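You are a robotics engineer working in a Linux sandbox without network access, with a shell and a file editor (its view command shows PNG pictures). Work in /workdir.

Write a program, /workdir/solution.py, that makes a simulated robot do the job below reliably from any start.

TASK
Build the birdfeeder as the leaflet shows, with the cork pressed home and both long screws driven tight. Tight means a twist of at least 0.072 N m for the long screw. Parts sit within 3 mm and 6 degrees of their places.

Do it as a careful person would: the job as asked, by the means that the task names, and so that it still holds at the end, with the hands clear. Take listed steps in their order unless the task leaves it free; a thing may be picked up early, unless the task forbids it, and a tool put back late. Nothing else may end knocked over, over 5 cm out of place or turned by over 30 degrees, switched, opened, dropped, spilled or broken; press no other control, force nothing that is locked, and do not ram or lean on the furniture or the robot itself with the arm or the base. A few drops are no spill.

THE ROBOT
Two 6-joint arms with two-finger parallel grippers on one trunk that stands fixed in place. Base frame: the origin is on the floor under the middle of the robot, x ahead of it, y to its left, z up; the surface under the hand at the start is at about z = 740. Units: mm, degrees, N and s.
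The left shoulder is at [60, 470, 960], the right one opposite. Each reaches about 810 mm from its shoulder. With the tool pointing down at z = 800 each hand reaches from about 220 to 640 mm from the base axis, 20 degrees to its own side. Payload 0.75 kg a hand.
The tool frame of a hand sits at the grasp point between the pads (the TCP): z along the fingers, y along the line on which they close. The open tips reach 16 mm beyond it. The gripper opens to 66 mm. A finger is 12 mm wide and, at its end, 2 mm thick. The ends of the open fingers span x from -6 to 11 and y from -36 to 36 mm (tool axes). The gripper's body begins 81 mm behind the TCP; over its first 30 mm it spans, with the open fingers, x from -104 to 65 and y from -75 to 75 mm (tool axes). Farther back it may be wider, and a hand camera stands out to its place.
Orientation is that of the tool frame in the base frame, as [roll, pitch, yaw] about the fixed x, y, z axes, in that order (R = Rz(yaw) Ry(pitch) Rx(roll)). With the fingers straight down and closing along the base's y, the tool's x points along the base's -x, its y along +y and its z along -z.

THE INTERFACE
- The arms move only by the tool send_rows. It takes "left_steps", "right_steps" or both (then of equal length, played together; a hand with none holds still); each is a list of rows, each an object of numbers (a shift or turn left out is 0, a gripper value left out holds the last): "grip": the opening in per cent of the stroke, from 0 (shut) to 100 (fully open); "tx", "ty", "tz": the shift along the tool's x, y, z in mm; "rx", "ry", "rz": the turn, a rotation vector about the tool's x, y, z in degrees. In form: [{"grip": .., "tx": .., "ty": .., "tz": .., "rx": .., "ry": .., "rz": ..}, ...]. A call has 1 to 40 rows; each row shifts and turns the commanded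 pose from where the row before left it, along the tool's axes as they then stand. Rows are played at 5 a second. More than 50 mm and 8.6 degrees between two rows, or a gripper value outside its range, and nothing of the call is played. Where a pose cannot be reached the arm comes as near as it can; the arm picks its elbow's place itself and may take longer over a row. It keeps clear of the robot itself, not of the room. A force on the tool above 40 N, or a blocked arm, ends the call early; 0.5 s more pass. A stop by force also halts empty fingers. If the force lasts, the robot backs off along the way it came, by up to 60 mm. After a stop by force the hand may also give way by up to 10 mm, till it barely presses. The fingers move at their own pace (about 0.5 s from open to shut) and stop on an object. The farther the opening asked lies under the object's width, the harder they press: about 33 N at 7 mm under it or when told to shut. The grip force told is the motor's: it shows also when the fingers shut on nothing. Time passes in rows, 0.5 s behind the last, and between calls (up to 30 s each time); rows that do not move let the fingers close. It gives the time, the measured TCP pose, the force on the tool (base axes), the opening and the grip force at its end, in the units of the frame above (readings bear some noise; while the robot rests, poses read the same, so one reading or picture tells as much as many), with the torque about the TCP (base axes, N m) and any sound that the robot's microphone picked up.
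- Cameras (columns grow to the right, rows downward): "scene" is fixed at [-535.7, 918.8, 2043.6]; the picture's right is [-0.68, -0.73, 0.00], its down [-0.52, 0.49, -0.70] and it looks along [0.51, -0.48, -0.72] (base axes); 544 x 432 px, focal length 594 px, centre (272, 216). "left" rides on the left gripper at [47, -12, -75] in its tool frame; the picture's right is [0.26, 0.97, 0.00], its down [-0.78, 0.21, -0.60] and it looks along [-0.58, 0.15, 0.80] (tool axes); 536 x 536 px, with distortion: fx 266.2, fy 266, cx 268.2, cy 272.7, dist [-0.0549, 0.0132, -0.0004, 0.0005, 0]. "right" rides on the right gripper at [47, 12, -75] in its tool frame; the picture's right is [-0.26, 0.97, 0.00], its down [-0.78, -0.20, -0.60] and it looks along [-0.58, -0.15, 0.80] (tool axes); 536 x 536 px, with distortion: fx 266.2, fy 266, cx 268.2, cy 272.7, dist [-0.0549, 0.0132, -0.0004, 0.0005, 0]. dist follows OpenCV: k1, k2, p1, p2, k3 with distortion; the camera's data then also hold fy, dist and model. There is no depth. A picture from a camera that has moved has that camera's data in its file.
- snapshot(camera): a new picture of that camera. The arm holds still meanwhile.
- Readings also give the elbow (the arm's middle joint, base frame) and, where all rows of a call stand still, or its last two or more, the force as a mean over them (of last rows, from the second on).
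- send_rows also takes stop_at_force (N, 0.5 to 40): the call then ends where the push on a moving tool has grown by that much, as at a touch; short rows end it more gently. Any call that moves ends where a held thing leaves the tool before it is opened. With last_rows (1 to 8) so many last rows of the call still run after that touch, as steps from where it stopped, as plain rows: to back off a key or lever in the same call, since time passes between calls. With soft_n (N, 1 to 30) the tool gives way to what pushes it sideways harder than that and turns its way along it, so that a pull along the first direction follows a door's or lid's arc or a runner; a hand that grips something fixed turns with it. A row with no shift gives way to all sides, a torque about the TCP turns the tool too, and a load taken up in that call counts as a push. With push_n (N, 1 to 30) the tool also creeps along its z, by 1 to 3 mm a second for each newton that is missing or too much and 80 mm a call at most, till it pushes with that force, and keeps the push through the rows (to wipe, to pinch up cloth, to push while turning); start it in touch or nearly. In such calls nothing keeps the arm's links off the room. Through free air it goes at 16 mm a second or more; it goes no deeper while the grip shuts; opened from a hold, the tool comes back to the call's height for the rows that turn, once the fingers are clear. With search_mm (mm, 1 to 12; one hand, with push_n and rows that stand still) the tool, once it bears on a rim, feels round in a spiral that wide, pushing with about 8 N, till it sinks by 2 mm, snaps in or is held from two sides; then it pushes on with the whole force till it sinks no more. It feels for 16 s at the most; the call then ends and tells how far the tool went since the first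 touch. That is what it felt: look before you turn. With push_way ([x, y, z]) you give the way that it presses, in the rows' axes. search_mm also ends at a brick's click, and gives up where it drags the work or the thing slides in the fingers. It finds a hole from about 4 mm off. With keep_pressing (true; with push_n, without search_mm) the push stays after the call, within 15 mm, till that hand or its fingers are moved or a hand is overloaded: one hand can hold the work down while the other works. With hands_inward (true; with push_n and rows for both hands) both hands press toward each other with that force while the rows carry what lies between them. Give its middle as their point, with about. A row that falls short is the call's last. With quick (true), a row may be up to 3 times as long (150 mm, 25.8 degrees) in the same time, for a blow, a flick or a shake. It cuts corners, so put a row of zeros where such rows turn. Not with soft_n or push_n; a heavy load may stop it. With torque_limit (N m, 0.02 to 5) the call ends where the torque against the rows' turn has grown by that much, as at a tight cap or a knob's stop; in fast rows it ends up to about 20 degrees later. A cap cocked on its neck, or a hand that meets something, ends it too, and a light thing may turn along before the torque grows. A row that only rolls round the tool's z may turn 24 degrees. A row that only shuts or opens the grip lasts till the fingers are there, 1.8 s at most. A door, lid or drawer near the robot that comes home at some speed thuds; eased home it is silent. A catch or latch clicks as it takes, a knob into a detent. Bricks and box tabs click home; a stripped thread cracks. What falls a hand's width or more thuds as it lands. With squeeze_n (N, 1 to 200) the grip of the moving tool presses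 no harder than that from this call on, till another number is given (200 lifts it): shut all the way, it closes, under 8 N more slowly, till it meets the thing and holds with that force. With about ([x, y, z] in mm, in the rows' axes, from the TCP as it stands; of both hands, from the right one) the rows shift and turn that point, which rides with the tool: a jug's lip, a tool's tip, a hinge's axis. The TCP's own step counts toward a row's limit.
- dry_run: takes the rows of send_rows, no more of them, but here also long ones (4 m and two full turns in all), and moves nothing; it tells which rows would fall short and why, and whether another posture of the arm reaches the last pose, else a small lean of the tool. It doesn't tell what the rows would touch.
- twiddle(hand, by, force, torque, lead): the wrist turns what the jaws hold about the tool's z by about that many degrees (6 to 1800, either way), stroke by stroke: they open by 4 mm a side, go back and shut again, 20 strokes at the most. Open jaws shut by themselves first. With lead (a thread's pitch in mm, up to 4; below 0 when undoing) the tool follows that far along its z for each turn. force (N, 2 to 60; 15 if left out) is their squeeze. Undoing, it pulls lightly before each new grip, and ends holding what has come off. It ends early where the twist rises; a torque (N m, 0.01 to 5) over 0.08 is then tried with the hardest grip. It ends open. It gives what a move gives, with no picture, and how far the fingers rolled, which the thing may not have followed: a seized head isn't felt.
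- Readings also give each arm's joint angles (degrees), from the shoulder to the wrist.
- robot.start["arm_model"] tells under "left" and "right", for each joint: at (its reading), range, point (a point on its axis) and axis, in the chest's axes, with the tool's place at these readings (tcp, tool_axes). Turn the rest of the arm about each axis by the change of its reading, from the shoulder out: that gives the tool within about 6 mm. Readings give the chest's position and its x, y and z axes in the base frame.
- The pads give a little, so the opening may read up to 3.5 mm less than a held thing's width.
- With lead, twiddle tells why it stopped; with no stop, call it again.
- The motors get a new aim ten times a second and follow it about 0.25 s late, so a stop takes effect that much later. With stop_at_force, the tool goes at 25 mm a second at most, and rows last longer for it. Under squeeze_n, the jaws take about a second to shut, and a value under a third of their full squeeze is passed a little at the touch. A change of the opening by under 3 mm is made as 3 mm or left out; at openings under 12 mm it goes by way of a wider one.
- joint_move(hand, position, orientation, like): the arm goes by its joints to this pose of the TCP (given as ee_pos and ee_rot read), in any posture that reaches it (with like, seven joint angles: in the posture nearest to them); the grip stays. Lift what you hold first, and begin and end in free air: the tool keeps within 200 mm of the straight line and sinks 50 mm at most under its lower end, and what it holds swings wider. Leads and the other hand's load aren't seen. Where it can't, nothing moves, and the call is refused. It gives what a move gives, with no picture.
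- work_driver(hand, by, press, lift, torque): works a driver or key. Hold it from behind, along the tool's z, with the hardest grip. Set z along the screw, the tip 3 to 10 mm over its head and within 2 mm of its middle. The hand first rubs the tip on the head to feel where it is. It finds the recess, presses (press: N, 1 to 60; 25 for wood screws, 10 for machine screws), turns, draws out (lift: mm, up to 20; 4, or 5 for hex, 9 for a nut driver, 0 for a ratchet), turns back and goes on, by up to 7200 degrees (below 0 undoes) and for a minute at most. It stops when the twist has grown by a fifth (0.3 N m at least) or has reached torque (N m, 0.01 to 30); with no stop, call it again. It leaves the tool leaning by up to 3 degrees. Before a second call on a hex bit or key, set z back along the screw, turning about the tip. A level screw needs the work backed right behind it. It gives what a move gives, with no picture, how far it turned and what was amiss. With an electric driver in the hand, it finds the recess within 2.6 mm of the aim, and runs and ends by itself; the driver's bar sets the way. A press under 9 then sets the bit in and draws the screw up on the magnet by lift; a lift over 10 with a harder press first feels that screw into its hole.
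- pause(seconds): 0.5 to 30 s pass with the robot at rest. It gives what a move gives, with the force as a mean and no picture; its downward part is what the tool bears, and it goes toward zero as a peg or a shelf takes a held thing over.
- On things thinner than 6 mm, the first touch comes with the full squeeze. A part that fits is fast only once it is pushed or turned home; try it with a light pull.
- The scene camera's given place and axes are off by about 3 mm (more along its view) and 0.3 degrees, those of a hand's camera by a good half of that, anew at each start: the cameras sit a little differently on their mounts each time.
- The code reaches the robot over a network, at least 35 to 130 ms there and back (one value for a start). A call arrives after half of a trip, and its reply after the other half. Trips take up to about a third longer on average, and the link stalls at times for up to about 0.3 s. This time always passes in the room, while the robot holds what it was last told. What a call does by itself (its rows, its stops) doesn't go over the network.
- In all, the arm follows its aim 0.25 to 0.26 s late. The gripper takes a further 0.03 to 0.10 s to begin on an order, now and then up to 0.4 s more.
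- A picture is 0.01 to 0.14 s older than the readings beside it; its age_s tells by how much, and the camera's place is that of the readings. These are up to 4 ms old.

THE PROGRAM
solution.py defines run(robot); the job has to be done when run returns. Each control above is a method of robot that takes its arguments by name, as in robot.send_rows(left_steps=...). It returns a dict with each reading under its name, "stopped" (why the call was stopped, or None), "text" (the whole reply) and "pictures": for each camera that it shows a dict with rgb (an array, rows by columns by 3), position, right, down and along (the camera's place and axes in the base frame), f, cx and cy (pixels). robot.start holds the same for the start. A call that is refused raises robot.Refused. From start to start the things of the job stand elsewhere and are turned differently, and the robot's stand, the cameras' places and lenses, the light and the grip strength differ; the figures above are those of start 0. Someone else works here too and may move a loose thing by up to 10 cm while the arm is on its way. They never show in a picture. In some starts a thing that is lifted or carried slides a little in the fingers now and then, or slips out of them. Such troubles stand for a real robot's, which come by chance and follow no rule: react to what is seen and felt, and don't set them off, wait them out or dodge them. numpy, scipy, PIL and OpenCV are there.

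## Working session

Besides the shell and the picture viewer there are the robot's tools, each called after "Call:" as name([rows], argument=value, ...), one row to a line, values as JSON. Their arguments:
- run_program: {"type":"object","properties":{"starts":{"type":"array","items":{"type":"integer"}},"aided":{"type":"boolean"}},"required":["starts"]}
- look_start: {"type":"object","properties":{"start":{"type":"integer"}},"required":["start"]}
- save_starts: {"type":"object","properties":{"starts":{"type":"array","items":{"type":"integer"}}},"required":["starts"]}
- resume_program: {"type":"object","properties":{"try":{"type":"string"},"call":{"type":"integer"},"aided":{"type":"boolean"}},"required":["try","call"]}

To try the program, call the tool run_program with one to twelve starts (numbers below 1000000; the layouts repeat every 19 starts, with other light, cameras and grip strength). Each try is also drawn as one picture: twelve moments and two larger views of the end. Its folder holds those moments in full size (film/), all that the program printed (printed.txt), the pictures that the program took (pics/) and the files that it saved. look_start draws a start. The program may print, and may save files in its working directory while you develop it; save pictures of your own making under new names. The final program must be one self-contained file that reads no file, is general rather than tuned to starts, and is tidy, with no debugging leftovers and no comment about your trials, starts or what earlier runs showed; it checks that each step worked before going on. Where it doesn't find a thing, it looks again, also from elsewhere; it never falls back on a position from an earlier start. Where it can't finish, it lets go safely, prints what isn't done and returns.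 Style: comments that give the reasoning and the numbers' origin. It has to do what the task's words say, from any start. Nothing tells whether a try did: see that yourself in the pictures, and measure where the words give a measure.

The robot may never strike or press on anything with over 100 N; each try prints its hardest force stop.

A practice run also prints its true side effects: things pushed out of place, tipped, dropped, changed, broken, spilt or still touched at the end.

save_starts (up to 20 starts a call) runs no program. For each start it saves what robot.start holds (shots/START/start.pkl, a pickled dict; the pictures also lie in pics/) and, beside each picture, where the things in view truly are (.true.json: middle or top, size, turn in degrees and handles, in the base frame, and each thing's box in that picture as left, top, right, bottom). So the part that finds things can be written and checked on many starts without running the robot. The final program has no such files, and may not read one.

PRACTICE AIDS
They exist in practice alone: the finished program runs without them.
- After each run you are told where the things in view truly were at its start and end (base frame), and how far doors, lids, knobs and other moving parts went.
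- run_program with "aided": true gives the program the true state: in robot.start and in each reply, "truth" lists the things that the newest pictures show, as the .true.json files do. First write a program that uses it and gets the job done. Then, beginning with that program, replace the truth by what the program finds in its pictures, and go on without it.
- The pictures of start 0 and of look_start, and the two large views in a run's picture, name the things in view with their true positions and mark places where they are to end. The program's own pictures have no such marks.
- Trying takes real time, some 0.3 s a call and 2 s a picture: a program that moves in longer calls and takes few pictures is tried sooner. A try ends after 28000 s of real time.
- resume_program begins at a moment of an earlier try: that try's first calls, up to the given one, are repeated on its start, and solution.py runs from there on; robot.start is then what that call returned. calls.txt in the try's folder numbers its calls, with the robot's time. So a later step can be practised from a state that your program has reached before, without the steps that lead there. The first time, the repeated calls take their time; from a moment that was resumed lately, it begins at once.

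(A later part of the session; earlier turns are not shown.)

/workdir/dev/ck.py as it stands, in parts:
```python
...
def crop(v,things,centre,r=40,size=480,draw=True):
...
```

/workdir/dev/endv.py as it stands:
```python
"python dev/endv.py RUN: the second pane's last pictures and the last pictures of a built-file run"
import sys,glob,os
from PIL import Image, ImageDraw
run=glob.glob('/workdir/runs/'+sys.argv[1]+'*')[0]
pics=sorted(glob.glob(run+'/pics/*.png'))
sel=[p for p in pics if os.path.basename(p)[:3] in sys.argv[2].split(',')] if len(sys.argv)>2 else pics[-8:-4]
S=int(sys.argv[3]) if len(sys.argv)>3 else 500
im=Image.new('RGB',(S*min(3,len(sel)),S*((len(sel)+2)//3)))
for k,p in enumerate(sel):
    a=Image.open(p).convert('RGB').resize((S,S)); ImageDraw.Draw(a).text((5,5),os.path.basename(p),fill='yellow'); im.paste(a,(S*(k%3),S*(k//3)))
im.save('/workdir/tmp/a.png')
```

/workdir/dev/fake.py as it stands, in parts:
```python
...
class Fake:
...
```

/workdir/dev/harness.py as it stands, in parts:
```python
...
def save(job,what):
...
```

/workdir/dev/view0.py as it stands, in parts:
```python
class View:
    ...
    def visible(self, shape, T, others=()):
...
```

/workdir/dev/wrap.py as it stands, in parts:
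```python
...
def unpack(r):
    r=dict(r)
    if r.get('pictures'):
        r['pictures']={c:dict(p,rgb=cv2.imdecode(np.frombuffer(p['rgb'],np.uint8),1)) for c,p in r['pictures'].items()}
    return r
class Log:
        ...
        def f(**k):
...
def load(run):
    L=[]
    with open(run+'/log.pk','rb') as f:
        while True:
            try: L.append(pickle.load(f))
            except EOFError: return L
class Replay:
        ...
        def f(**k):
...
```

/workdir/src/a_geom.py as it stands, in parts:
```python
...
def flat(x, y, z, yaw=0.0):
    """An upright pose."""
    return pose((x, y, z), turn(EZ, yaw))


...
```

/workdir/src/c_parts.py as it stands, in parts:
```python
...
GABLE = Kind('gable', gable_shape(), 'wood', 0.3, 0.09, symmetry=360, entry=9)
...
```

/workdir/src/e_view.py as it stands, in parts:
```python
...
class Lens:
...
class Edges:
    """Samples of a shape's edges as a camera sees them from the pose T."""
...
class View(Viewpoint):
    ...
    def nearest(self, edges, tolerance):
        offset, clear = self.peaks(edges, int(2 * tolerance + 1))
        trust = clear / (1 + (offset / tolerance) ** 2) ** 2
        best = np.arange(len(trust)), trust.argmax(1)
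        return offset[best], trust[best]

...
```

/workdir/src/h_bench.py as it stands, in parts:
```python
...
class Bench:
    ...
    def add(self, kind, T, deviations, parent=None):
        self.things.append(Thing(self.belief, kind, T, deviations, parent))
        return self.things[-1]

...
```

```bash
cd /workdir; python dev/endv.py 064_start218 206,208,212,214,215,217,218,221,222,231,233,238,245,246,248,249,252,253,258,259 330; python - <<'E'
from PIL import Image
im=Image.open('/workdir/tmp/a.png');print(im.size)
S=330
out=Image.new('RGB',(5*S,4*S))
for k in range(20):
    out.paste(im.crop((S*(k%3),S*(k//3),S*(k%3+1),S*(k//3+1))),(S*(k%5),S*(k//5)))
out.save('/workdir/tmp/a1.png')
E
```

```text
(990, 2310)
```

View /workdir/tmp/a1.png

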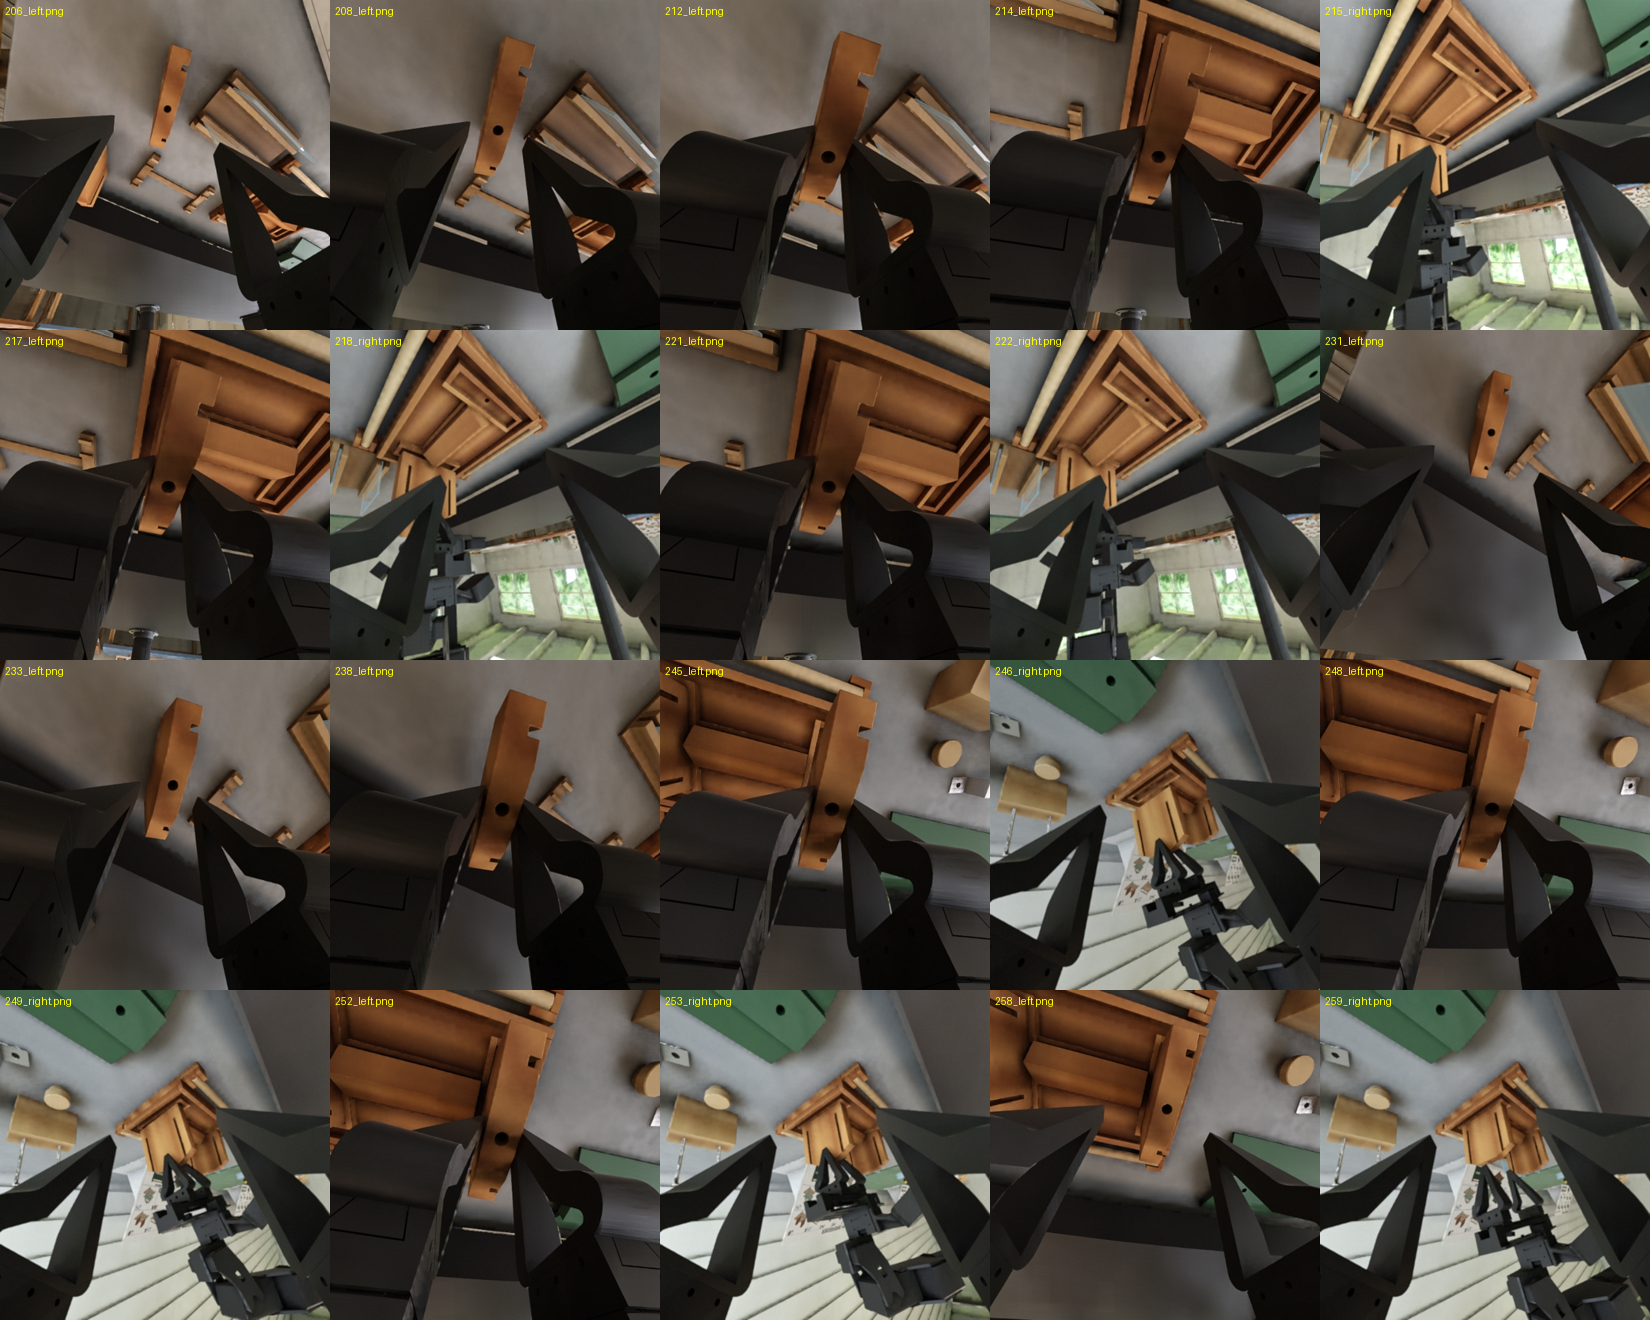

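```bash
cd /workdir; cat dev/sv.py dev/fake.py dev/sol.py | head -120; sed -n 1,145p src/b_shape.py; cat src/a_geom.py | sed -n 1,110p
```

```text
exec(open('/workdir/dev/lib.py').read())
sys.path.insert(0,'/workdir/dev')
from wrap import *
LAY=pickle.load(open('/workdir/tmp/lay.pkl','rb'))
NAMES={'feeder base':BASE,'seed wedge':WEDGE,'feeder gable':GABLE,'clear pane':PANE,'feeder perch':PERCH,'green feeder roof':ROOF,'feeder hanger':HANGER,'filler cork':CORK,'long screw':SCREW,'electric cross screwdriver':DRIVER,'cross screwdriver':HAND_DRIVER}
def truths(tr):
    out=[]
    for t in tr:
        k=NAMES.get(t['name'])
        if k is None: continue
        z={PERCH:t['centre'][2],DRIVER:746,HAND_DRIVER:740}.get(k,t['foot_top_z'][0])
        out.append((k,flat(*t['centre'][:2],z,t['yaw'])))
    P=np.mean([T[:3,3] for k,T in out if k is PANE],0); sx,sy=round((P[0]-490)/50)*50,round((P[1]-265)/50)*50
    out+=[(PANE_RACK,flat(490+sx,265+sy,740,-90)),(PERCH_RACK,flat(320+sx,290+sy,740,-90)),(SCREW_BLOCK,flat(530+sx,-185+sy,740,-90)),(DRIVER_BLOCK,flat(530+sx,-374.3+sy,740,-90))]
    return out
def layout(run): return int(run.rstrip('/').split('start')[-1])%19
def views_of(run,n=None):
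    r=Replay(run); b=Bench(r); V=[]
    for l in r.L:
        if l[0]=='snapshot':
            (nm,p),=unpack(l[2])['pictures'].items(); h=getattr(b,nm)
            V.append((h,p,h.solve(given_pose(p)@inv(h.mount))))
    return b,V[:n]
"offline robot: ideal kinematics, blank pictures"
import pickle, numpy as np
class Fake:
    class Refused(Exception): pass
    def __init__(s,G,layout):
        s.G=G; s.start=pickle.load(open(f'/workdir/shots/{layout}/start.pkl','rb')); s.start['truth']=pickle.load(open('/workdir/tmp/lay.pkl','rb'))[layout]
        R=G['Rotation']; s.T={n:G['pose'](s.start[n+'_ee_pos'],R.from_euler('xyz',s.start[n+'_ee_rot'],degrees=True).as_matrix()) for n in('left','right')}
        s.w={n:66. for n in s.T}; s.t=0; s.n=0
        s.mount={n:G['inv'](s.T[n])@G['given_pose'](s.start['pictures'][n]) for n in s.T}
    def reply(s):
        R=s.G['Rotation']; r={'t':s.t,'stopped':None,'text':''}; s.n+=1
        for n,T in s.T.items():
            r[n+'_ee_pos']=T[:3,3].tolist(); r[n+'_ee_rot']=R.from_matrix(T[:3,:3]).as_euler('xyz',degrees=True).tolist(); r[n+'_grip_width']=s.w[n]; r[n+'_force']=[0,0,0]
        return r
    def joint_move(s,hand,position,orientation,like):
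        s.T[hand]=s.G['pose'](position,s.G['Rotation'].from_euler('xyz',orientation,degrees=True).as_matrix()); s.t+=1; return s.reply()
    def send_rows(s,left_steps=None,right_steps=None,**k):
        for n,rows in(('left',left_steps),('right',right_steps)):
            for r in rows or []:
                s.T[n]=s.T[n]@s.G['from_twist']([r.get(k,0) for k in('tx','ty','tz')]+[r.get(k,0)*np.pi/180 for k in('rx','ry','rz')])
                if 'grip' in r: s.w[n]=r['grip']*.66
        s.t+=.5+.2*len(left_steps or right_steps); return s.reply()
    def work_driver(s,**k): s.t+=10; return s.reply()
    def snapshot(s,camera):
        C=s.T[camera]@s.mount[camera]; s.n+=1
        return {'pictures':{camera:dict(s.start['pictures'][camera],position=C[:3,3],right=C[:3,0],down=C[:3,1],along=C[:3,2])}}
exec(open('/workdir/dev/lib.py').read())
# ----------------------------------------------------------------------------
# Shapes: convex prisms, whose creases a picture shows as edges.
# ----------------------------------------------------------------------------
class Prism:
    """A convex outline drawn out along an axis; the outline's coordinates are the two next axes."""

    def __init__(self, outline, axis, low, high, sharp=True):
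        outline = np.asarray(outline, float)
        n = len(outline)
        self.sharp = sharp
        self.corners = np.roll(np.vstack([np.c_[np.full(n, end), outline] for end in (low, high)]), axis, 1)
        side = np.roll(outline, -1, 0) - outline
        out = unit(np.c_[side[:, 1], -side[:, 0]])
        out *= np.sign(out[0] @ (outline[0] - outline.mean(0)))
        up = math.copysign(1, high - low)
        self.normals = np.roll(np.vstack([np.c_[np.zeros(n), out], [-up, 0, 0], [up, 0, 0]]), axis, 1)
        self.offsets = (self.normals @ self.corners.T).max(1)
        # Each crease: its two corners and its two faces.
        self.creases = [c for i in range(n) for c in (
            (i, (i + 1) % n, i, n), (n + i, n + (i + 1) % n, i, n + 1), (i, n + i, i, (i - 1) % n))]


class Hull:
    """The convex hull of some points; it hides and obstructs, but is never looked for."""
    sharp = False

    def __init__(self, points):
        self.corners = np.array(points, float)
        hull = ConvexHull(self.corners)
        planes = np.unique(hull.equations.round(4), axis=0)
        self.normals, self.offsets = planes[:, :3], -planes[:, 3]
        self.creases = {tuple(sorted(pair)) for face in hull.simplices for pair in itertools.combinations(face, 2)}


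def box(x0, x1, y0, y1, z0, z1, sharp=True):
    return Prism([(x0, y0), (x1, y0), (x1, y1), (x0, y1)], 2, z0, z1, sharp)


def drum(radius, axis, low, high, centre=(0, 0)):
    """A cylinder; its edges are given as rings and rods."""
    a = np.arange(12) * math.pi / 6
    return Prism(0.98 * radius * np.c_[np.cos(a), np.sin(a)] + centre, axis, low, high, sharp=False)


class Shape:
    """rings: (centre, normal of the face, radius, is a hole).
    rods: (end, end, radius, radius) and, for a rounded edge, the way that it faces.
    lines: (end, end, normal, normal) for edges that no prism has."""

    def __init__(self, prisms, rings=(), rods=(), lines=(), step=3.0, skip=None):
        self.prisms, self.rings, self.rods, self.step = prisms, rings, rods, step
        self.corners = np.vstack([p.corners for p in prisms])
        self.middle = (self.corners.min(0) + self.corners.max(0)) / 2
        self.half = np.ptp(self.corners, axis=0) / 2
        self.radius = np.linalg.norm(self.corners - self.middle, axis=1).max()
        wire = np.vstack([np.linspace(a, b, 2 + int(np.linalg.norm(b - a) / max(step, 5)))
                          for p in prisms for a, b in (p.corners[list(c[:2])] for c in p.creases)])
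        self.wire = wire[np.unique(np.rint(wire / 2), axis=0, return_index=True)[1]]
        most = max(len(p.offsets) for p in prisms)
        self.normals = np.array([np.resize(p.normals, (most, 3)) for p in prisms])
        self.offsets = np.array([np.resize(p.offsets, most) for p in prisms])
        self.lines = [(p.corners[a], p.corners[b], p.normals[f], p.normals[g])
                      for p in prisms if p.sharp for a, b, f, g in p.creases]
        own = len(self.lines)
        self.lines += [tuple(np.array(line, float)) for line in lines]
        rows = []
        for k, (a, b, n1, n2) in enumerate(self.lines):
            length = np.linalg.norm(b - a)
            count = max(1, round((length - 2) / step))
            for t in (1 + (np.arange(count) + 0.5) / count * (length - 2)) / length:
                rows.append(np.r_[a + t * (b - a), (b - a) / length, n1, n2, k, t])
        for k, (centre, normal, radius, hole) in enumerate(rings, len(self.lines)):
            u = unit(np.cross(normal, EX if abs(normal[0]) < 0.9 else EY))
            v = np.cross(normal, u)
            for t in np.linspace(0, 2 * math.pi, max(12, int(2 * math.pi * radius / step)), endpoint=False):
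                out = u * math.cos(t) + v * math.sin(t)
                rows.append(np.r_[centre + radius * out, np.cross(normal, out), normal, normal if hole else out, k, t])
        rows = np.array(rows).reshape(-1, 14)
        point, n1, n2 = rows[:, :3], rows[:, 6:9], rows[:, 9:12]
        # Where prisms abut there is no crease: the space just outside a face is then filled.
        buried = np.zeros(len(rows), bool)
        for a, b in ((n1, n2), (n2, n1)):
            buried |= self.distance(point + 0.3 * a - 0.3 * unit(b - a * (a * b).sum(1, keepdims=True))) < 0
        buried &= rows[:, 12] < own
        if skip:
            buried |= skip(*point.T)
        self.samples = rows[~buried]

    def distance(self, points):
        """How far the points lie outside the shape at least; below zero inside."""
        beyond = self.normals.reshape(-1, 3) @ points.T - self.offsets.reshape(-1, 1)
        return beyond.reshape(self.offsets.shape + (-1,)).max(1).min(0)

    def near(self, points, reach):
        return points[(np.abs(points - self.middle) < self.half + reach).all(1)]

    def hides(self, eye, points, margin=-0.15):
        """Which points the shape, grown by the margin, hides from the eye; all in the shape's frame."""
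        sight = points - eye
        closest = np.clip(sight @ (self.middle - eye) / (sight * sight).sum(1), 0, 1)
        hidden = np.linalg.norm(eye + closest[:, None] * sight - self.middle, axis=1) < self.radius + 1
        if hidden.any():
            room = (self.offsets + margin - self.normals @ eye).astype(np.float32)[..., None]
            rate = self.normals.astype(np.float32) @ sight[hidden].T.astype(np.float32)
            with np.errstate(divide='ignore', invalid='ignore'):
                t = room / rate
            enter = np.where(rate < 0, t, 0).max(1)
            leave = np.where(rate >= 0, t, 1).min(1)
            hidden[hidden] = (np.maximum(enter, 0) < np.minimum(leave, 1)).any(0)
        return hidden

    def edges(self, eye):
        """Edge samples facing the eye, as rows of point, tangent, two normals, line number, parameter."""
        rows = self.samples
        sight = unit(eye - rows[:, :3])
        facing = np.maximum((sight * rows[:, 6:9]).sum(1), (sight * rows[:, 9:12]).sum(1))
        found = [rows[facing > 0.05]]
        for k, (a, b, ra, rb, *faces) in enumerate(self.rods):
            a, b = np.array(a, float), np.array(b, float)
            count = max(2, round(np.linalg.norm(b - a) / self.step))
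            t = ((np.arange(count) + 0.5) / count)[:, None]
            axis, radius = unit(b - a), ra + t * (rb - ra)
            toward = eye - a - ((eye - a) @ axis) * axis
            # The outline is where the surface's normal stands square to the line of sight.
            cos = (ra + (rb - ra) * ((eye - a) @ axis) / np.linalg.norm(b - a)) / (np.linalg.norm(toward) + 1e-6)
            if abs(cos) < 0.9:
                for side in (-1, 1):
                    out = cos * unit(toward) + side * math.sqrt(1 - cos ** 2) * np.cross(axis, unit(toward))
                    if faces and out @ unit(faces[0]) < math.sqrt(0.5):
                        continue
                    fixed = np.r_[unit(b - a + (rb - ra) * out), out, out, -1 - 2 * k - (side > 0)]
                    found.append(np.c_[a + t * (b - a) + radius * out, np.tile(fixed, (count, 1)), t])
        return np.vstack(found)


def gap(a, Ta, b, Tb, enough=25.0):
    """The room between two shapes, up to enough. Two convex bodies meet with an edge in the other."""
    between = inv(Ta) @ Tb
    if np.linalg.norm(apply(between, b.middle) - a.middle) > a.radius + b.radius + enough:
        return enough
    for shape, other, T in ((a, b, between), (b, a, inv(between))):
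        points = shape.near(apply(T, other.wire), max(enough, 0))
        if len(points):
            enough = min(enough, shape.distance(points).min())
    return enough
"""Builds the birdfeeder in the leaflet's order: base, wedge, perches, gables, panes, roof, cork, hanger, screws.

The seats leave half a millimetre of play, while the arms' readings are off by millimetres and degrees. So
every part has a model of its edges, which is fitted to the hand cameras' pictures, and one filter learns
from these fits both where the things are and how the arms err. Each part is measured against its seat
while it is held, led in by touch, and looked at again after it has been let go. A step that fails is
repeated from however things then stand.
"""
import contextlib
import functools
import itertools
import math

import cv2
import numpy as np
from scipy.spatial import ConvexHull
from scipy.spatial.transform import Rotation

# ----------------------------------------------------------------------------
# Poses: 4 x 4 matrices in mm. A twist is (shift in mm, rotation vector in rad).
# ----------------------------------------------------------------------------
DEG = math.pi / 180
EX, EY, EZ = np.eye(3)


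def turn(axis, degrees):
    return cv2.Rodrigues(np.asarray(axis, float) * degrees * DEG)[0]


def pose(at=(0, 0, 0), axes=None):
    result = np.eye(4)
    result[:3, 3] = at
    if axes is not None:
        result[:3, :3] = axes
    return result


def flat(x, y, z, yaw=0.0):
    """An upright pose."""
    return pose((x, y, z), turn(EZ, yaw))


def inv(T):
    return pose(-T[:3, :3].T @ T[:3, 3], T[:3, :3].T)


def apply(T, points):
    return np.asarray(points, float) @ T[:3, :3].T + T[:3, 3]


def shifted(T, by):
    return pose(T[:3, 3] + by, T[:3, :3])


def from_twist(twist):
    twist = np.asarray(twist, float)
    return pose(twist[:3], cv2.Rodrigues(twist[3:].copy())[0])


def to_twist(T):
    R = T[:3, :3]
    axis = np.array([R[2, 1] - R[1, 2], R[0, 2] - R[2, 0], R[1, 0] - R[0, 1]]) / 2
    sin, cos = np.linalg.norm(axis), (np.trace(R) - 1) / 2
    if cos < -0.9:
        return np.r_[T[:3, 3], Rotation.from_matrix(R).as_rotvec()]
    return np.concatenate([T[:3, 3], axis * math.atan2(sin, cos) / max(sin, 1e-12)])


def skew(v):
    return np.array([[0, -v[2], v[1]], [v[2], 0, -v[0]], [-v[1], v[0], 0]])


def adjoint(T):
    """Carries a twist in T's own frame over to the frame that T is given in."""
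    A = np.zeros((6, 6))
    A[:3, :3] = A[3:, 3:] = T[:3, :3]
    A[:3, 3:] = skew(T[:3, 3]) @ T[:3, :3]
    return A


def unit(v):
    v = np.asarray(v, float)
    return v / np.maximum(np.linalg.norm(v, axis=-1, keepdims=True), 1e-9)


def wrap(degrees, period=360.0):
    return (degrees + period / 2) % period - period / 2


def heading(v):
    return math.degrees(math.atan2(v[1], v[0]))


def yaw_of(T):
    return heading(T[:3, 0])


def angle_between(a, b):
    return math.degrees(math.acos(np.clip(unit(a) @ unit(b), -1, 1)))


def spread(mm, degrees):
    """Six standard deviations of a twist."""
    return np.r_[np.broadcast_to(mm, 3), np.broadcast_to(degrees, 3) * DEG]


def scatter_about(frame, deviations):
    """The covariance of a twist that has these deviations at the frame's origin and along its axes."""
    A = adjoint(frame)
    return A @ np.diag(np.square(deviations)) @ A.T
```

```bash
cd /workdir; grep -n "class Belief" -A150 src/d_arm.py | head -230; grep -n "class Thing" -A60 src/*.py | head -90; ls -d runs/05[0-9]* runs/04[5-9]* | tr '\n' ' '; nproc; free -g
```

```text
6:class Belief:
7-    """Each member owns a block of the state and has locate(): its pose in the room, and how a change
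8-    of the state twists that pose (in the room's axes)."""
9-    SIZE = 204  # two arms of 30 numbers, and up to 24 things of 6
10-
11-    def __init__(self):
12-        self.P = np.zeros((self.SIZE, self.SIZE))
13-        self.members, self.used = [], 0
14-
15-    def enter(self, member, deviations):
16-        member.block = slice(self.used, self.used + len(deviations))
17-        self.used += len(deviations)
18-        self.members.append(member)
19-        self.reset(member.block, deviations)
20-
21-    def reset(self, block, deviations):
22-        self.P[block, :] = self.P[:, block] = 0
23-        self.loosen(block, deviations)
24-
25-    def loosen(self, block, deviations):
26-        self.P[block, block] += np.diag(np.square(deviations)) if np.ndim(deviations) == 1 else deviations
27-
28-    def state(self):
29-        return self.P.copy(), [member.estimate() for member in self.members]
30-
31-    def restore(self, state):
32-        self.P = state[0].copy()
33-        for member, estimate in zip(self.members, state[1]):
34-            member.estimate(estimate)
35-
36-    def relative(self, a, b):
37-        """b's pose in a's frame (the room's if a is None), and how the state twists it in b's own axes."""
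38-        T, J = b.locate()
39-        Ta, Ja = a.locate() if a else (np.eye(4), 0)
40-        return inv(Ta) @ T, adjoint(inv(T)) @ (J - Ja)
41-
42-    def doubt(self, a, b):
43-        G = self.relative(a, b)[1]
44-        return G @ self.P @ G.T
45-
46-    def learn(self, a, b, T, weight, pull=0.0):
47-        """Takes in that b's pose in a's frame is T, twisted by what solves weight @ twist = pull."""
48-        total = np.zeros(self.SIZE)
49-        for _ in range(3):
50-            now, G = self.relative(a, b)
51-            PG = self.P @ G.T
52-            gain = PG @ np.linalg.inv(np.eye(6) + weight @ G @ PG)
53-            step = gain @ (pull + weight @ (to_twist(inv(now) @ T) + G @ total)) - total
54-            total += step
55-            for member in self.members:
56-                member.nudge(step[member.block])
57-            if np.abs((G @ step)[3:]).max() < 0.3 * DEG:
58-                break
59-        self.P -= gain @ weight @ PG.T
60-        self.P = (self.P + self.P.T) / 2
61-
62-
63-class Thing:
64-    """Its pose is kept in its parent's frame: the room (None), a hand, or the thing that it sits in."""
65-
66-    def __init__(self, belief, kind, T, deviations, parent=None):
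67-        self.belief, self.kind, self.shape, self.T, self.parent = belief, kind, kind.shape, T, parent
68-        self.seat = None     # its place in the base's frame, once it sits there
69-        self.home = None     # the rack or block that it was taken from, and its pose in that
70-        self.lost = False
71-        self.least = min(kind.least, 0.32)   # low views show fewer of its edges than those from above
72-        belief.enter(self, deviations)
73-
74-    def nudge(self, step):
75-        if step.any():
76-            self.T = self.T @ from_twist(step)
77-
78-    def estimate(self, T=None):
79-        self.T = self.T if T is None else T
80-        return self.T
81-
82-    def carriers(self):
83-        """Itself, and all that it rests in."""
84-        return [self] + (self.parent.carriers() if isinstance(self.parent, Thing) else [self.parent])
85-
86-    def missing(self):
87-        return any(isinstance(carrier, Thing) and carrier.lost for carrier in self.carriers())
88-
89-    def pose(self):
90-        return self.parent.pose() @ self.T if self.parent else self.T
91-
92-    def locate(self):
93-        T, J = self.parent.locate() if self.parent else (np.eye(4), np.zeros((6, Belief.SIZE)))
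94-        T = T @ self.T
95-        J[:, self.block] += adjoint(T)
96-        return T, J
97-
98-    def pass_to(self, parent, deviations):
99-        """Changes the parent and keeps the pose, which the change disturbs by about the deviations."""
100-        self.T, G = self.belief.relative(parent, self)
101-        P = self.belief.P
102-        P[self.block, :] = G @ P
103-        P[:, self.block] = P @ G.T
104-        self.parent = parent
105-        self.belief.loosen(self.block, deviations)
106-
107-    def put(self, parent, T, deviations):
108-        self.parent, self.T = parent, T
109-        self.belief.reset(self.block, deviations)
110-
111-
112-# ----------------------------------------------------------------------------
113-# The arms. Link lengths and joint ranges are those of robot.start["arm_model"].
114-# ----------------------------------------------------------------------------
115-UPPER_ARM, FOREARM, WRIST = np.array([60.0, 0, 300]), 300.0, 199.8
116-LOWEST, HIGHEST = np.array([-175, -104, 2, -175, 8, -175]), np.array([175, 70, 178, 175, 126, 175])
117-REACH = 604.0  # of the wrist from the shoulder, with the arm all but stretched
118-TIP = np.array([3.5, 0, 16])  # the middle of the fingers' ends
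119-OPENING = 66.0
120-
121-# The gripper in the tool frame, from the task's figures and from its outline in the hand cameras.
122-# A finger's y counts outward from its pad.
123-FINGER = ([(x, y, 16) for x in (-1.2, 8.7) for y in (0, 1.5)] + [(-23, 5.5, -53), (-23, 27, -53), (20, 5, -37), (20, 22, -37)],
124-          [(x, y, z) for x, z in ((19, -42), (26, -45), (28, -52), (20, -75), (-30, -75), (-30, -64), (-23, -53))
125-           for y in (6.5, 26.5)])
126-GRIPPER_BODY = [box(-38, 28, -76, 76, -108, -75, False), box(-40, 30, -25, 25, -170, -108, False),
127-                box(-120, -40, -26, 26, -146, -89, False)]
128-
129-# The stand's table-like top as the robot keeps clear of it, some 5 mm larger than it is, and each arm's turret on it.
130-STAND = Shape([box(-100, 175, -700, 700, 770, 837, False)] + [drum(95, 2, 837, 1000, (60, s * 470)) for s in SIGNS])
131-
132-
133-def rotation_y(a):
134-    c, s = math.cos(a), math.sin(a)
135-    return np.array([[c, 0, s], [0, 1, 0], [-s, 0, c]])
136-
137-
138-def rotation_z(a):
139-    c, s = math.cos(a), math.sin(a)
140-    return np.array([[c, -s, 0], [s, c, 0], [0, 0, 1]])
141-
142-
143-class Arm:
144-    """q holds the six joint angles as they are read. The true arm differs by `error`: an offset and a
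145-    scale error at each joint, a twist of the arm on its stand, one of the camera on the hand, and a
146-    small twist of the hand that changes with the posture and stands for everything else."""
147-    WANDER = spread(0.3, 0.04)
148-    DEVIATIONS = np.r_[0.7, 0.7, 0.7, 2.5, 2.5, 2.5, [0.12] * 6, spread(4, 0.2), spread(1.5, 0.2), WANDER]
149-
150-    def __init__(self, belief, name, start):
151-        self.belief, self.name, self.side = belief, name, 1 if name == 'left' else -1
152-        self.shoulder = np.array([60.0, 470.0 * self.side, 960.0])
153-        self.error = np.zeros(30)
154-        belief.enter(self, self.DEVIATIONS)
155-        self.held, self.shapes = None, {}
156-        self.q = self.solve(self.reading(start))
src/d_arm.py:63:class Thing:
src/d_arm.py-64-    """Its pose is kept in its parent's frame: the room (None), a hand, or the thing that it sits in."""
src/d_arm.py-65-
src/d_arm.py-66-    def __init__(self, belief, kind, T, deviations, parent=None):
src/d_arm.py-67-        self.belief, self.kind, self.shape, self.T, self.parent = belief, kind, kind.shape, T, parent
src/d_arm.py-68-        self.seat = None     # its place in the base's frame, once it sits there
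src/d_arm.py-69-        self.home = None     # the rack or block that it was taken from, and its pose in that
src/d_arm.py-70-        self.lost = False
src/d_arm.py-71-        self.least = min(kind.least, 0.32)   # low views show fewer of its edges than those from above
src/d_arm.py-72-        belief.enter(self, deviations)
src/d_arm.py-73-
src/d_arm.py-74-    def nudge(self, step):
src/d_arm.py-75-        if step.any():
src/d_arm.py-76-            self.T = self.T @ from_twist(step)
src/d_arm.py-77-
src/d_arm.py-78-    def estimate(self, T=None):
src/d_arm.py-79-        self.T = self.T if T is None else T
src/d_arm.py-80-        return self.T
src/d_arm.py-81-
src/d_arm.py-82-    def carriers(self):
src/d_arm.py-83-        """Itself, and all that it rests in."""
src/d_arm.py-84-        return [self] + (self.parent.carriers() if isinstance(self.parent, Thing) else [self.parent])
src/d_arm.py-85-
src/d_arm.py-86-    def missing(self):
src/d_arm.py-87-        return any(isinstance(carrier, Thing) and carrier.lost for carrier in self.carriers())
src/d_arm.py-88-
src/d_arm.py-89-    def pose(self):
src/d_arm.py-90-        return self.parent.pose() @ self.T if self.parent else self.T
src/d_arm.py-91-
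src/d_arm.py-92-    def locate(self):
src/d_arm.py-93-        T, J = self.parent.locate() if self.parent else (np.eye(4), np.zeros((6, Belief.SIZE)))
src/d_arm.py-94-        T = T @ self.T
src/d_arm.py-95-        J[:, self.block] += adjoint(T)
src/d_arm.py-96-        return T, J
src/d_arm.py-97-
src/d_arm.py-98-    def pass_to(self, parent, deviations):
src/d_arm.py-99-        """Changes the parent and keeps the pose, which the change disturbs by about the deviations."""
src/d_arm.py-100-        self.T, G = self.belief.relative(parent, self)
src/d_arm.py-101-        P = self.belief.P
src/d_arm.py-102-        P[self.block, :] = G @ P
src/d_arm.py-103-        P[:, self.block] = P @ G.T
src/d_arm.py-104-        self.parent = parent
src/d_arm.py-105-        self.belief.loosen(self.block, deviations)
src/d_arm.py-106-
src/d_arm.py-107-    def put(self, parent, T, deviations):
src/d_arm.py-108-        self.parent, self.T = parent, T
src/d_arm.py-109-        self.belief.reset(self.block, deviations)
src/d_arm.py-110-
src/d_arm.py-111-
src/d_arm.py-112-# ----------------------------------------------------------------------------
src/d_arm.py-113-# The arms. Link lengths and joint ranges are those of robot.start["arm_model"].
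src/d_arm.py-114-# ----------------------------------------------------------------------------
src/d_arm.py-115-UPPER_ARM, FOREARM, WRIST = np.array([60.0, 0, 300]), 300.0, 199.8
src/d_arm.py-116-LOWEST, HIGHEST = np.array([-175, -104, 2, -175, 8, -175]), np.array([175, 70, 178, 175, 126, 175])
src/d_arm.py-117-REACH = 604.0  # of the wrist from the shoulder, with the arm all but stretched
src/d_arm.py-118-TIP = np.array([3.5, 0, 16])  # the middle of the fingers' ends
src/d_arm.py-119-OPENING = 66.0
src/d_arm.py-120-
src/d_arm.py-121-# The gripper in the tool frame, from the task's figures and from its outline in the hand cameras.
src/d_arm.py-122-# A finger's y counts outward from its pad.
src/d_arm.py-123-FINGER = ([(x, y, 16) for x in (-1.2, 8.7) for y in (0, 1.5)] + [(-23, 5.5, -53), (-23, 27, -53), (20, 5, -37), (20, 22, -37)],
runs/045_start129 runs/046_start130 runs/047_start130 runs/048_start130 runs/049_start134 runs/050_start130 runs/051_start134 runs/052_start130 runs/053_start134 runs/054_start141 runs/054_start142 runs/054_start143 runs/054_start144 runs/054_start145 runs/054_start146 runs/054_start147 runs/054_start148 runs/054_start149 runs/054_start150 runs/054_start151 runs/054_start152 runs/055_start153 runs/055_start154 runs/055_start155 runs/055_start156 runs/055_start157 runs/055_start158 runs/055_start159 runs/055_start160 runs/055_start161 runs/055_start162 runs/055_start163 runs/055_start164 runs/056_start165 runs/056_start166 runs/056_start167 runs/056_start168 runs/056_start169 runs/056_start170 runs/056_start171 runs/056_start172 runs/056_start173 runs/056_start174 runs/056_start175 runs/056_start180 runs/057_start180 runs/058_start180 runs/059_start176 runs/059_start177 runs/059_start178 runs/059_start179 runs/059_start181 runs/059_start182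 runs/059_start183 runs/059_start184 runs/059_start185 runs/059_start186 runs/059_start187 runs/059_start199 2
               total        used        free      shared  buff/cache   available
Mem:               3           0           3           0           0           3
Swap:              0           0           0
```

```bash
cd /workdir; cat dev/wrap.py | head -60; cat > dev/gf.py <<'E'
exec(open('/workdir/dev/sv.py').read())
from fake import Fake
b=Bench(Fake(globals(),0)); out=[]
FLIP=flat(0,0,0,180)
for run in sorted(glob.glob('/workdir/runs/05[4569]_*')+glob.glob('/workdir/runs/04[0-5]_*')):
    if not os.path.exists(run+'/fits.pk'): continue
    try: L=load(run)
    except Exception as e: continue
    if L[0][2]['t']>0: continue
    F=[]
    with open(run+'/fits.pk','rb') as f:
        while True:
            try: F.append(pickle.load(f))
            except Exception: break
    firstpane=min([m for m,k,E,T in F if k=='pane']+[9999])
    seen=set()
    for m,k,E,T in F:
        if k!='gable' or m>=firstpane or m in seen: continue
        seen.add(m)
        r=unpack(L[m][2])
        if 'pictures' not in r or len(r['pictures'])!=1: continue
        (nm,p),=r['pictures'].items(); h=getattr(b,nm); h.lens=Lens(p)
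        w=next(L[j][2][nm+'_grip_width'] for j in range(m,-1,-1) if nm+'_grip_width' in L[j][2])
        T=[f[3] for f in F if f[0]==m and f[1]=='gable'][-1]
        out.append((os.path.basename(run),m,nm,w,T,np.asarray(p['rgb']).copy() if False else None))
        v=View(h,p,h.q,w); sc=[]
        for TT in (T,T@FLIP):
            rows=v.visible(GABLE.shape,TT)
            rows=rows[(rows[:,0]>2.9)&(np.abs(np.abs(rows[:,1])-36.2)<2.4)&(rows[:,2]>20)]
            if len(rows):
                e=Edges(v.lens,rows,TT,GABLE.shape.step); tr=v.nearest(e,1.2)[1]
                top=rows[:,2]>100-0.462*(np.abs(rows[:,1])-22)-0.3
                sc+=[4*tr@e.share,4*e.share.sum(),4*tr[top]@e.share[top],4*e.share[top].sum()]
            else: sc+=[0,0,0,0]
        out[-1]=out[-1][:5]+(sc,)
    del L
pickle.dump(out,open('/workdir/tmp/gf.pk','wb')); print(len(out))
E
timeout 560 python dev/gf.py
```

```text
"dev only: logs every call; pictures as png"
import pickle, time, cv2, numpy as np
def _pack(r):
    r=dict(r)
    if r.get('pictures'):
        r['pictures']={c:dict(p,rgb=cv2.imencode('.png',np.asarray(p['rgb']),[cv2.IMWRITE_PNG_COMPRESSION,1])[1].tobytes()) for c,p in r['pictures'].items()}
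    return r
def unpack(r):
    r=dict(r)
    if r.get('pictures'):
        r['pictures']={c:dict(p,rgb=cv2.imdecode(np.frombuffer(p['rgb'],np.uint8),1)) for c,p in r['pictures'].items()}
    return r
class Log:
    def __init__(s,robot):
        s.robot=robot; s.Refused=robot.Refused; s.start=robot.start; s.f=open('log.pk','wb'); s.n=0; s.last=robot.start; s.real=0; s.t0=time.time()
        pickle.dump(('start',{},_pack(robot.start)),s.f)
    def __getattr__(s,n):
        def f(**k):
            t=time.time(); s.n+=1
            try: r=getattr(s.robot,n)(**k)
            except s.Refused as e:
                pickle.dump((n,k,{'refused':str(e)}),s.f); s.f.flush(); raise
            s.real+=time.time()-t
            pickle.dump((n,k,_pack(r)),s.f); s.f.flush()
            if 'left_ee_pos' in r: s.last=r
            return r
        return f
def load(run):
    L=[]
    with open(run+'/log.pk','rb') as f:
        while True:
            try: L.append(pickle.load(f))
            except EOFError: return L
class Replay:
    class Refused(Exception): pass
    class End(BaseException): pass
    def __init__(s,run,until=None): s.L=load(run); s.start=unpack(s.L[0][2]); s.n=0; s.until=until or len(s.L)-1; s.last=s.start
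    def __getattr__(s,n):
        def f(**k):
            if s.n<s.until and s.L[s.n+1][0]!=n:
                if n=='joint_move': return unpack(s.last)
                if s.L[s.n+1][0]=='joint_move': s.n+=1
            if s.n>=s.until or s.L[s.n+1][0]!=n: raise s.End(f'{s.n} wanted {n}')
            s.n+=1; r=s.L[s.n][2]
            if 'refused' in r: raise s.Refused(r['refused'])
            if 'left_ee_pos' in r: s.last=r
            return unpack(r)
        return f
1797
```

```bash
cd /workdir; cat > tmp/g.py <<'E'
import pickle,numpy as np,collections
O=pickle.load(open('tmp/gf.pk','rb'))
S=np.array([o[5] for o in O]); dist=np.array([np.linalg.norm(o[4][:3,3]+o[4][:3,2]*100) for o in O]); w=np.array([o[3] for o in O])
groups={'far':(w>60)&(dist<175)&(dist>120),'near':(w>25)&(w<45),'held':w<20,'other':(w>60)&(dist>=175)}
for c in (0.0,0.15,0.25):
  for nm,cols in (('all',(0,1,4,5)),('top',(2,3,6,7))):
    a,la,b,lb=S[:,cols].T
    d=(a-c*la)-(b-c*lb)
    for g,m in groups.items():
        print(c,nm,g,m.sum(),np.round(np.percentile(d[m],[0,1,5,25,50,90]),1),'len',np.round(np.median(la[m])),np.round(np.median(lb[m])),'sup',np.round(np.median((a/np.maximum(la,1))[m]),2),np.round(np.median((b/np.maximum(lb,1))[m]),2))
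a,la,b,lb=S[:,(2,3,6,7)].T; d=a-b-0.15*(la-lb)
for k in np.argsort(d)[:25]: print(O[k][:4],round(dist[k]),np.round(S[k]))
E
python tmp/g.py
```

```text
0.0 all far 326 [11.5 13.1 20.  43.5 59.6 81. ] len 96.0 65.0 sup 0.69 0.06
0.0 all near 166 [ -3.5   2.7  11.2  57.5  86.8 155.2] len 138.0 83.0 sup 0.68 0.04
0.0 all held 654 [24.8 33.8 41.7 51.4 64.6 96. ] len 106.0 91.0 sup 0.63 0.04
0.0 all other 651 [-35.2 -31.6 -25.9 -15.9  34.1 197.3] len 67.0 59.0 sup 0.74 0.12
0.0 top far 326 [27.3 29.3 32.5 36.5 38.6 41.2] len 49.0 49.0 sup 0.81 0.03
0.0 top near 166 [32.1 32.7 35.2 41.7 45.9 52.4] len 63.0 61.0 sup 0.75 0.02
0.0 top held 654 [14.  18.8 25.7 36.8 43.1 51. ] len 64.0 66.0 sup 0.68 0.02
0.0 top other 651 [-2.3 -1.2  0.1  2.2  6.  12.7] len 15.0 15.0 sup 0.6 0.12
0.15 all far 326 [16.4 19.8 26.1 39.3 54.3 73. ] len 96.0 65.0 sup 0.69 0.06
0.15 all near 166 [  4.7  11.1  19.1  54.6  78.1 135.4] len 138.0 83.0 sup 0.68 0.04
0.15 all held 654 [22.3 34.4 41.  50.9 62.1 87.9] len 106.0 91.0 sup 0.63 0.04
0.15 all other 651 [  7.2  10.5  13.3  21.4  38.  163.6] len 67.0 59.0 sup 0.74 0.12
0.15 top far 326 [27.1 29.2 32.4 36.4 38.6 41.1] len 49.0 49.0 sup 0.81 0.03
0.15 top near 166 [32.  32.7 35.1 41.6 45.9 52.2] len 63.0 61.0 sup 0.75 0.02
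0.15 top held 654 [17.5 21.1 26.9 36.8 43.  51. ] len 64.0 66.0 sup 0.68 0.02
0.15 top other 651 [-2.6 -1.3  0.1  2.1  6.4 12.9] len 15.0 15.0 sup 0.6 0.12
0.25 all far 326 [19.7 23.4 29.7 38.9 50.7 67. ] len 96.0 65.0 sup 0.69 0.06
0.25 all near 166 [ 10.3  16.6  24.3  54.8  72.  122.1] len 138.0 83.0 sup 0.68 0.04
0.25 all held 654 [20.6 34.  40.5 50.9 60.  82.5] len 106.0 91.0 sup 0.63 0.04
0.25 all other 651 [ 10.2  29.   31.8  42.7  58.3 140.9] len 67.0 59.0 sup 0.74 0.12
0.25 top far 326 [27.  29.  32.3 36.4 38.6 41. ] len 49.0 49.0 sup 0.81 0.03
0.25 top near 166 [32.  32.7 35.1 41.6 45.7 52. ] len 63.0 61.0 sup 0.75 0.02
0.25 top held 654 [19.2 22.7 28.1 36.9 42.9 51. ] len 64.0 66.0 sup 0.68 0.02
0.25 top other 651 [-3.  -1.5 -0.   2.   6.6 13.1] len 15.0 15.0 sup 0.6 0.12
('056_start165', 171, 'right', 65.9) 240 [271. 325.   3.  12.   5.   9.   5.   9.]
('042_start119', 155, 'right', 66.0) 285 [170. 204.   4.  10.   6.   9.   6.   9.]
('056_start165', 174, 'right', 65.9) 243 [278. 326.   5.  12.   6.   9.   6.   9.]
('042_start123', 171, 'right', 66.0) 276 [155. 185.   4.  10.   6.  10.   6.  10.]
('054_start141', 216, 'right', 66.0) 283 [  3.  16.   3.  16.  20. 244.   4.  17.]
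('055_start155', 220, 'right', 65.9) 254 [100. 120.   5.  10.   6.   9.   6.   9.]
('056_start169', 162, 'right', 66.1) 308 [ 88. 118.   4.   8.   6.   8.   6.   8.]
('041_start107', 204, 'right', 66.0) 249 [74. 92.  4. 10.  5. 10.  5. 10.]
('055_start161', 198, 'right', 65.8) 276 [176. 214.   4.  10.   5.   7.   5.   7.]
('041_start106', 187, 'right', 66.0) 255 [72. 89.  6. 10.  6.  8.  6.  8.]
('055_start157', 159, 'right', 66.0) 282 [159. 209.   3.  10.   3.   9.   3.   9.]
('043_start138', 155, 'right', 66.0) 285 [151. 206.   1.  10.   2.   9.   2.   9.]
('056_start168', 151, 'right', 66.0) 252 [ 72. 100.   5.  10.   6.   7.   6.   7.]
('041_start109', 156, 'right', 66.1) 249 [107. 124.   6.  10.   7.  10.   7.  10.]
('042_start122', 217, 'right', 66.0) 277 [  6.  16.   5.  14.  23. 256.   6.  18.]
('041_start109', 162, 'right', 66.1) 247 [110. 131.   5.  10.   5.  10.   5.  10.]
('041_start117', 221, 'right', 66.0) 255 [60. 74.  5. 10.  6.  7.  6.  7.]
('042_start119', 161, 'right', 66.0) 283 [163. 205.   4.  10.   4.   9.   4.   9.]
('056_start172', 147, 'right', 66.0) 277 [136. 175.   3.  10.   4.  10.   4.  10.]
('042_start111', 169, 'right', 65.9) 245 [50. 68.  6. 10.  6. 10.  6. 10.]
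('054_start142', 193, 'right', 65.7) 279 [173. 214.   5.  10.   6.   8.   6.   8.]
('056_start172', 150, 'right', 66.0) 284 [156. 204.   2.  10.   2.   9.   2.   9.]
('055_start155', 210, 'right', 65.9) 251 [ 86. 106.   6.  10.   6.  10.   6.  10.]
('055_start158', 157, 'right', 66.0) 250 [ 87. 101.   6.  10.   6.  10.   6.  10.]
('055_start158', 183, 'right', 66.0) 210 [  2.  10.   2.  10.  23. 351.   2.  15.]
```

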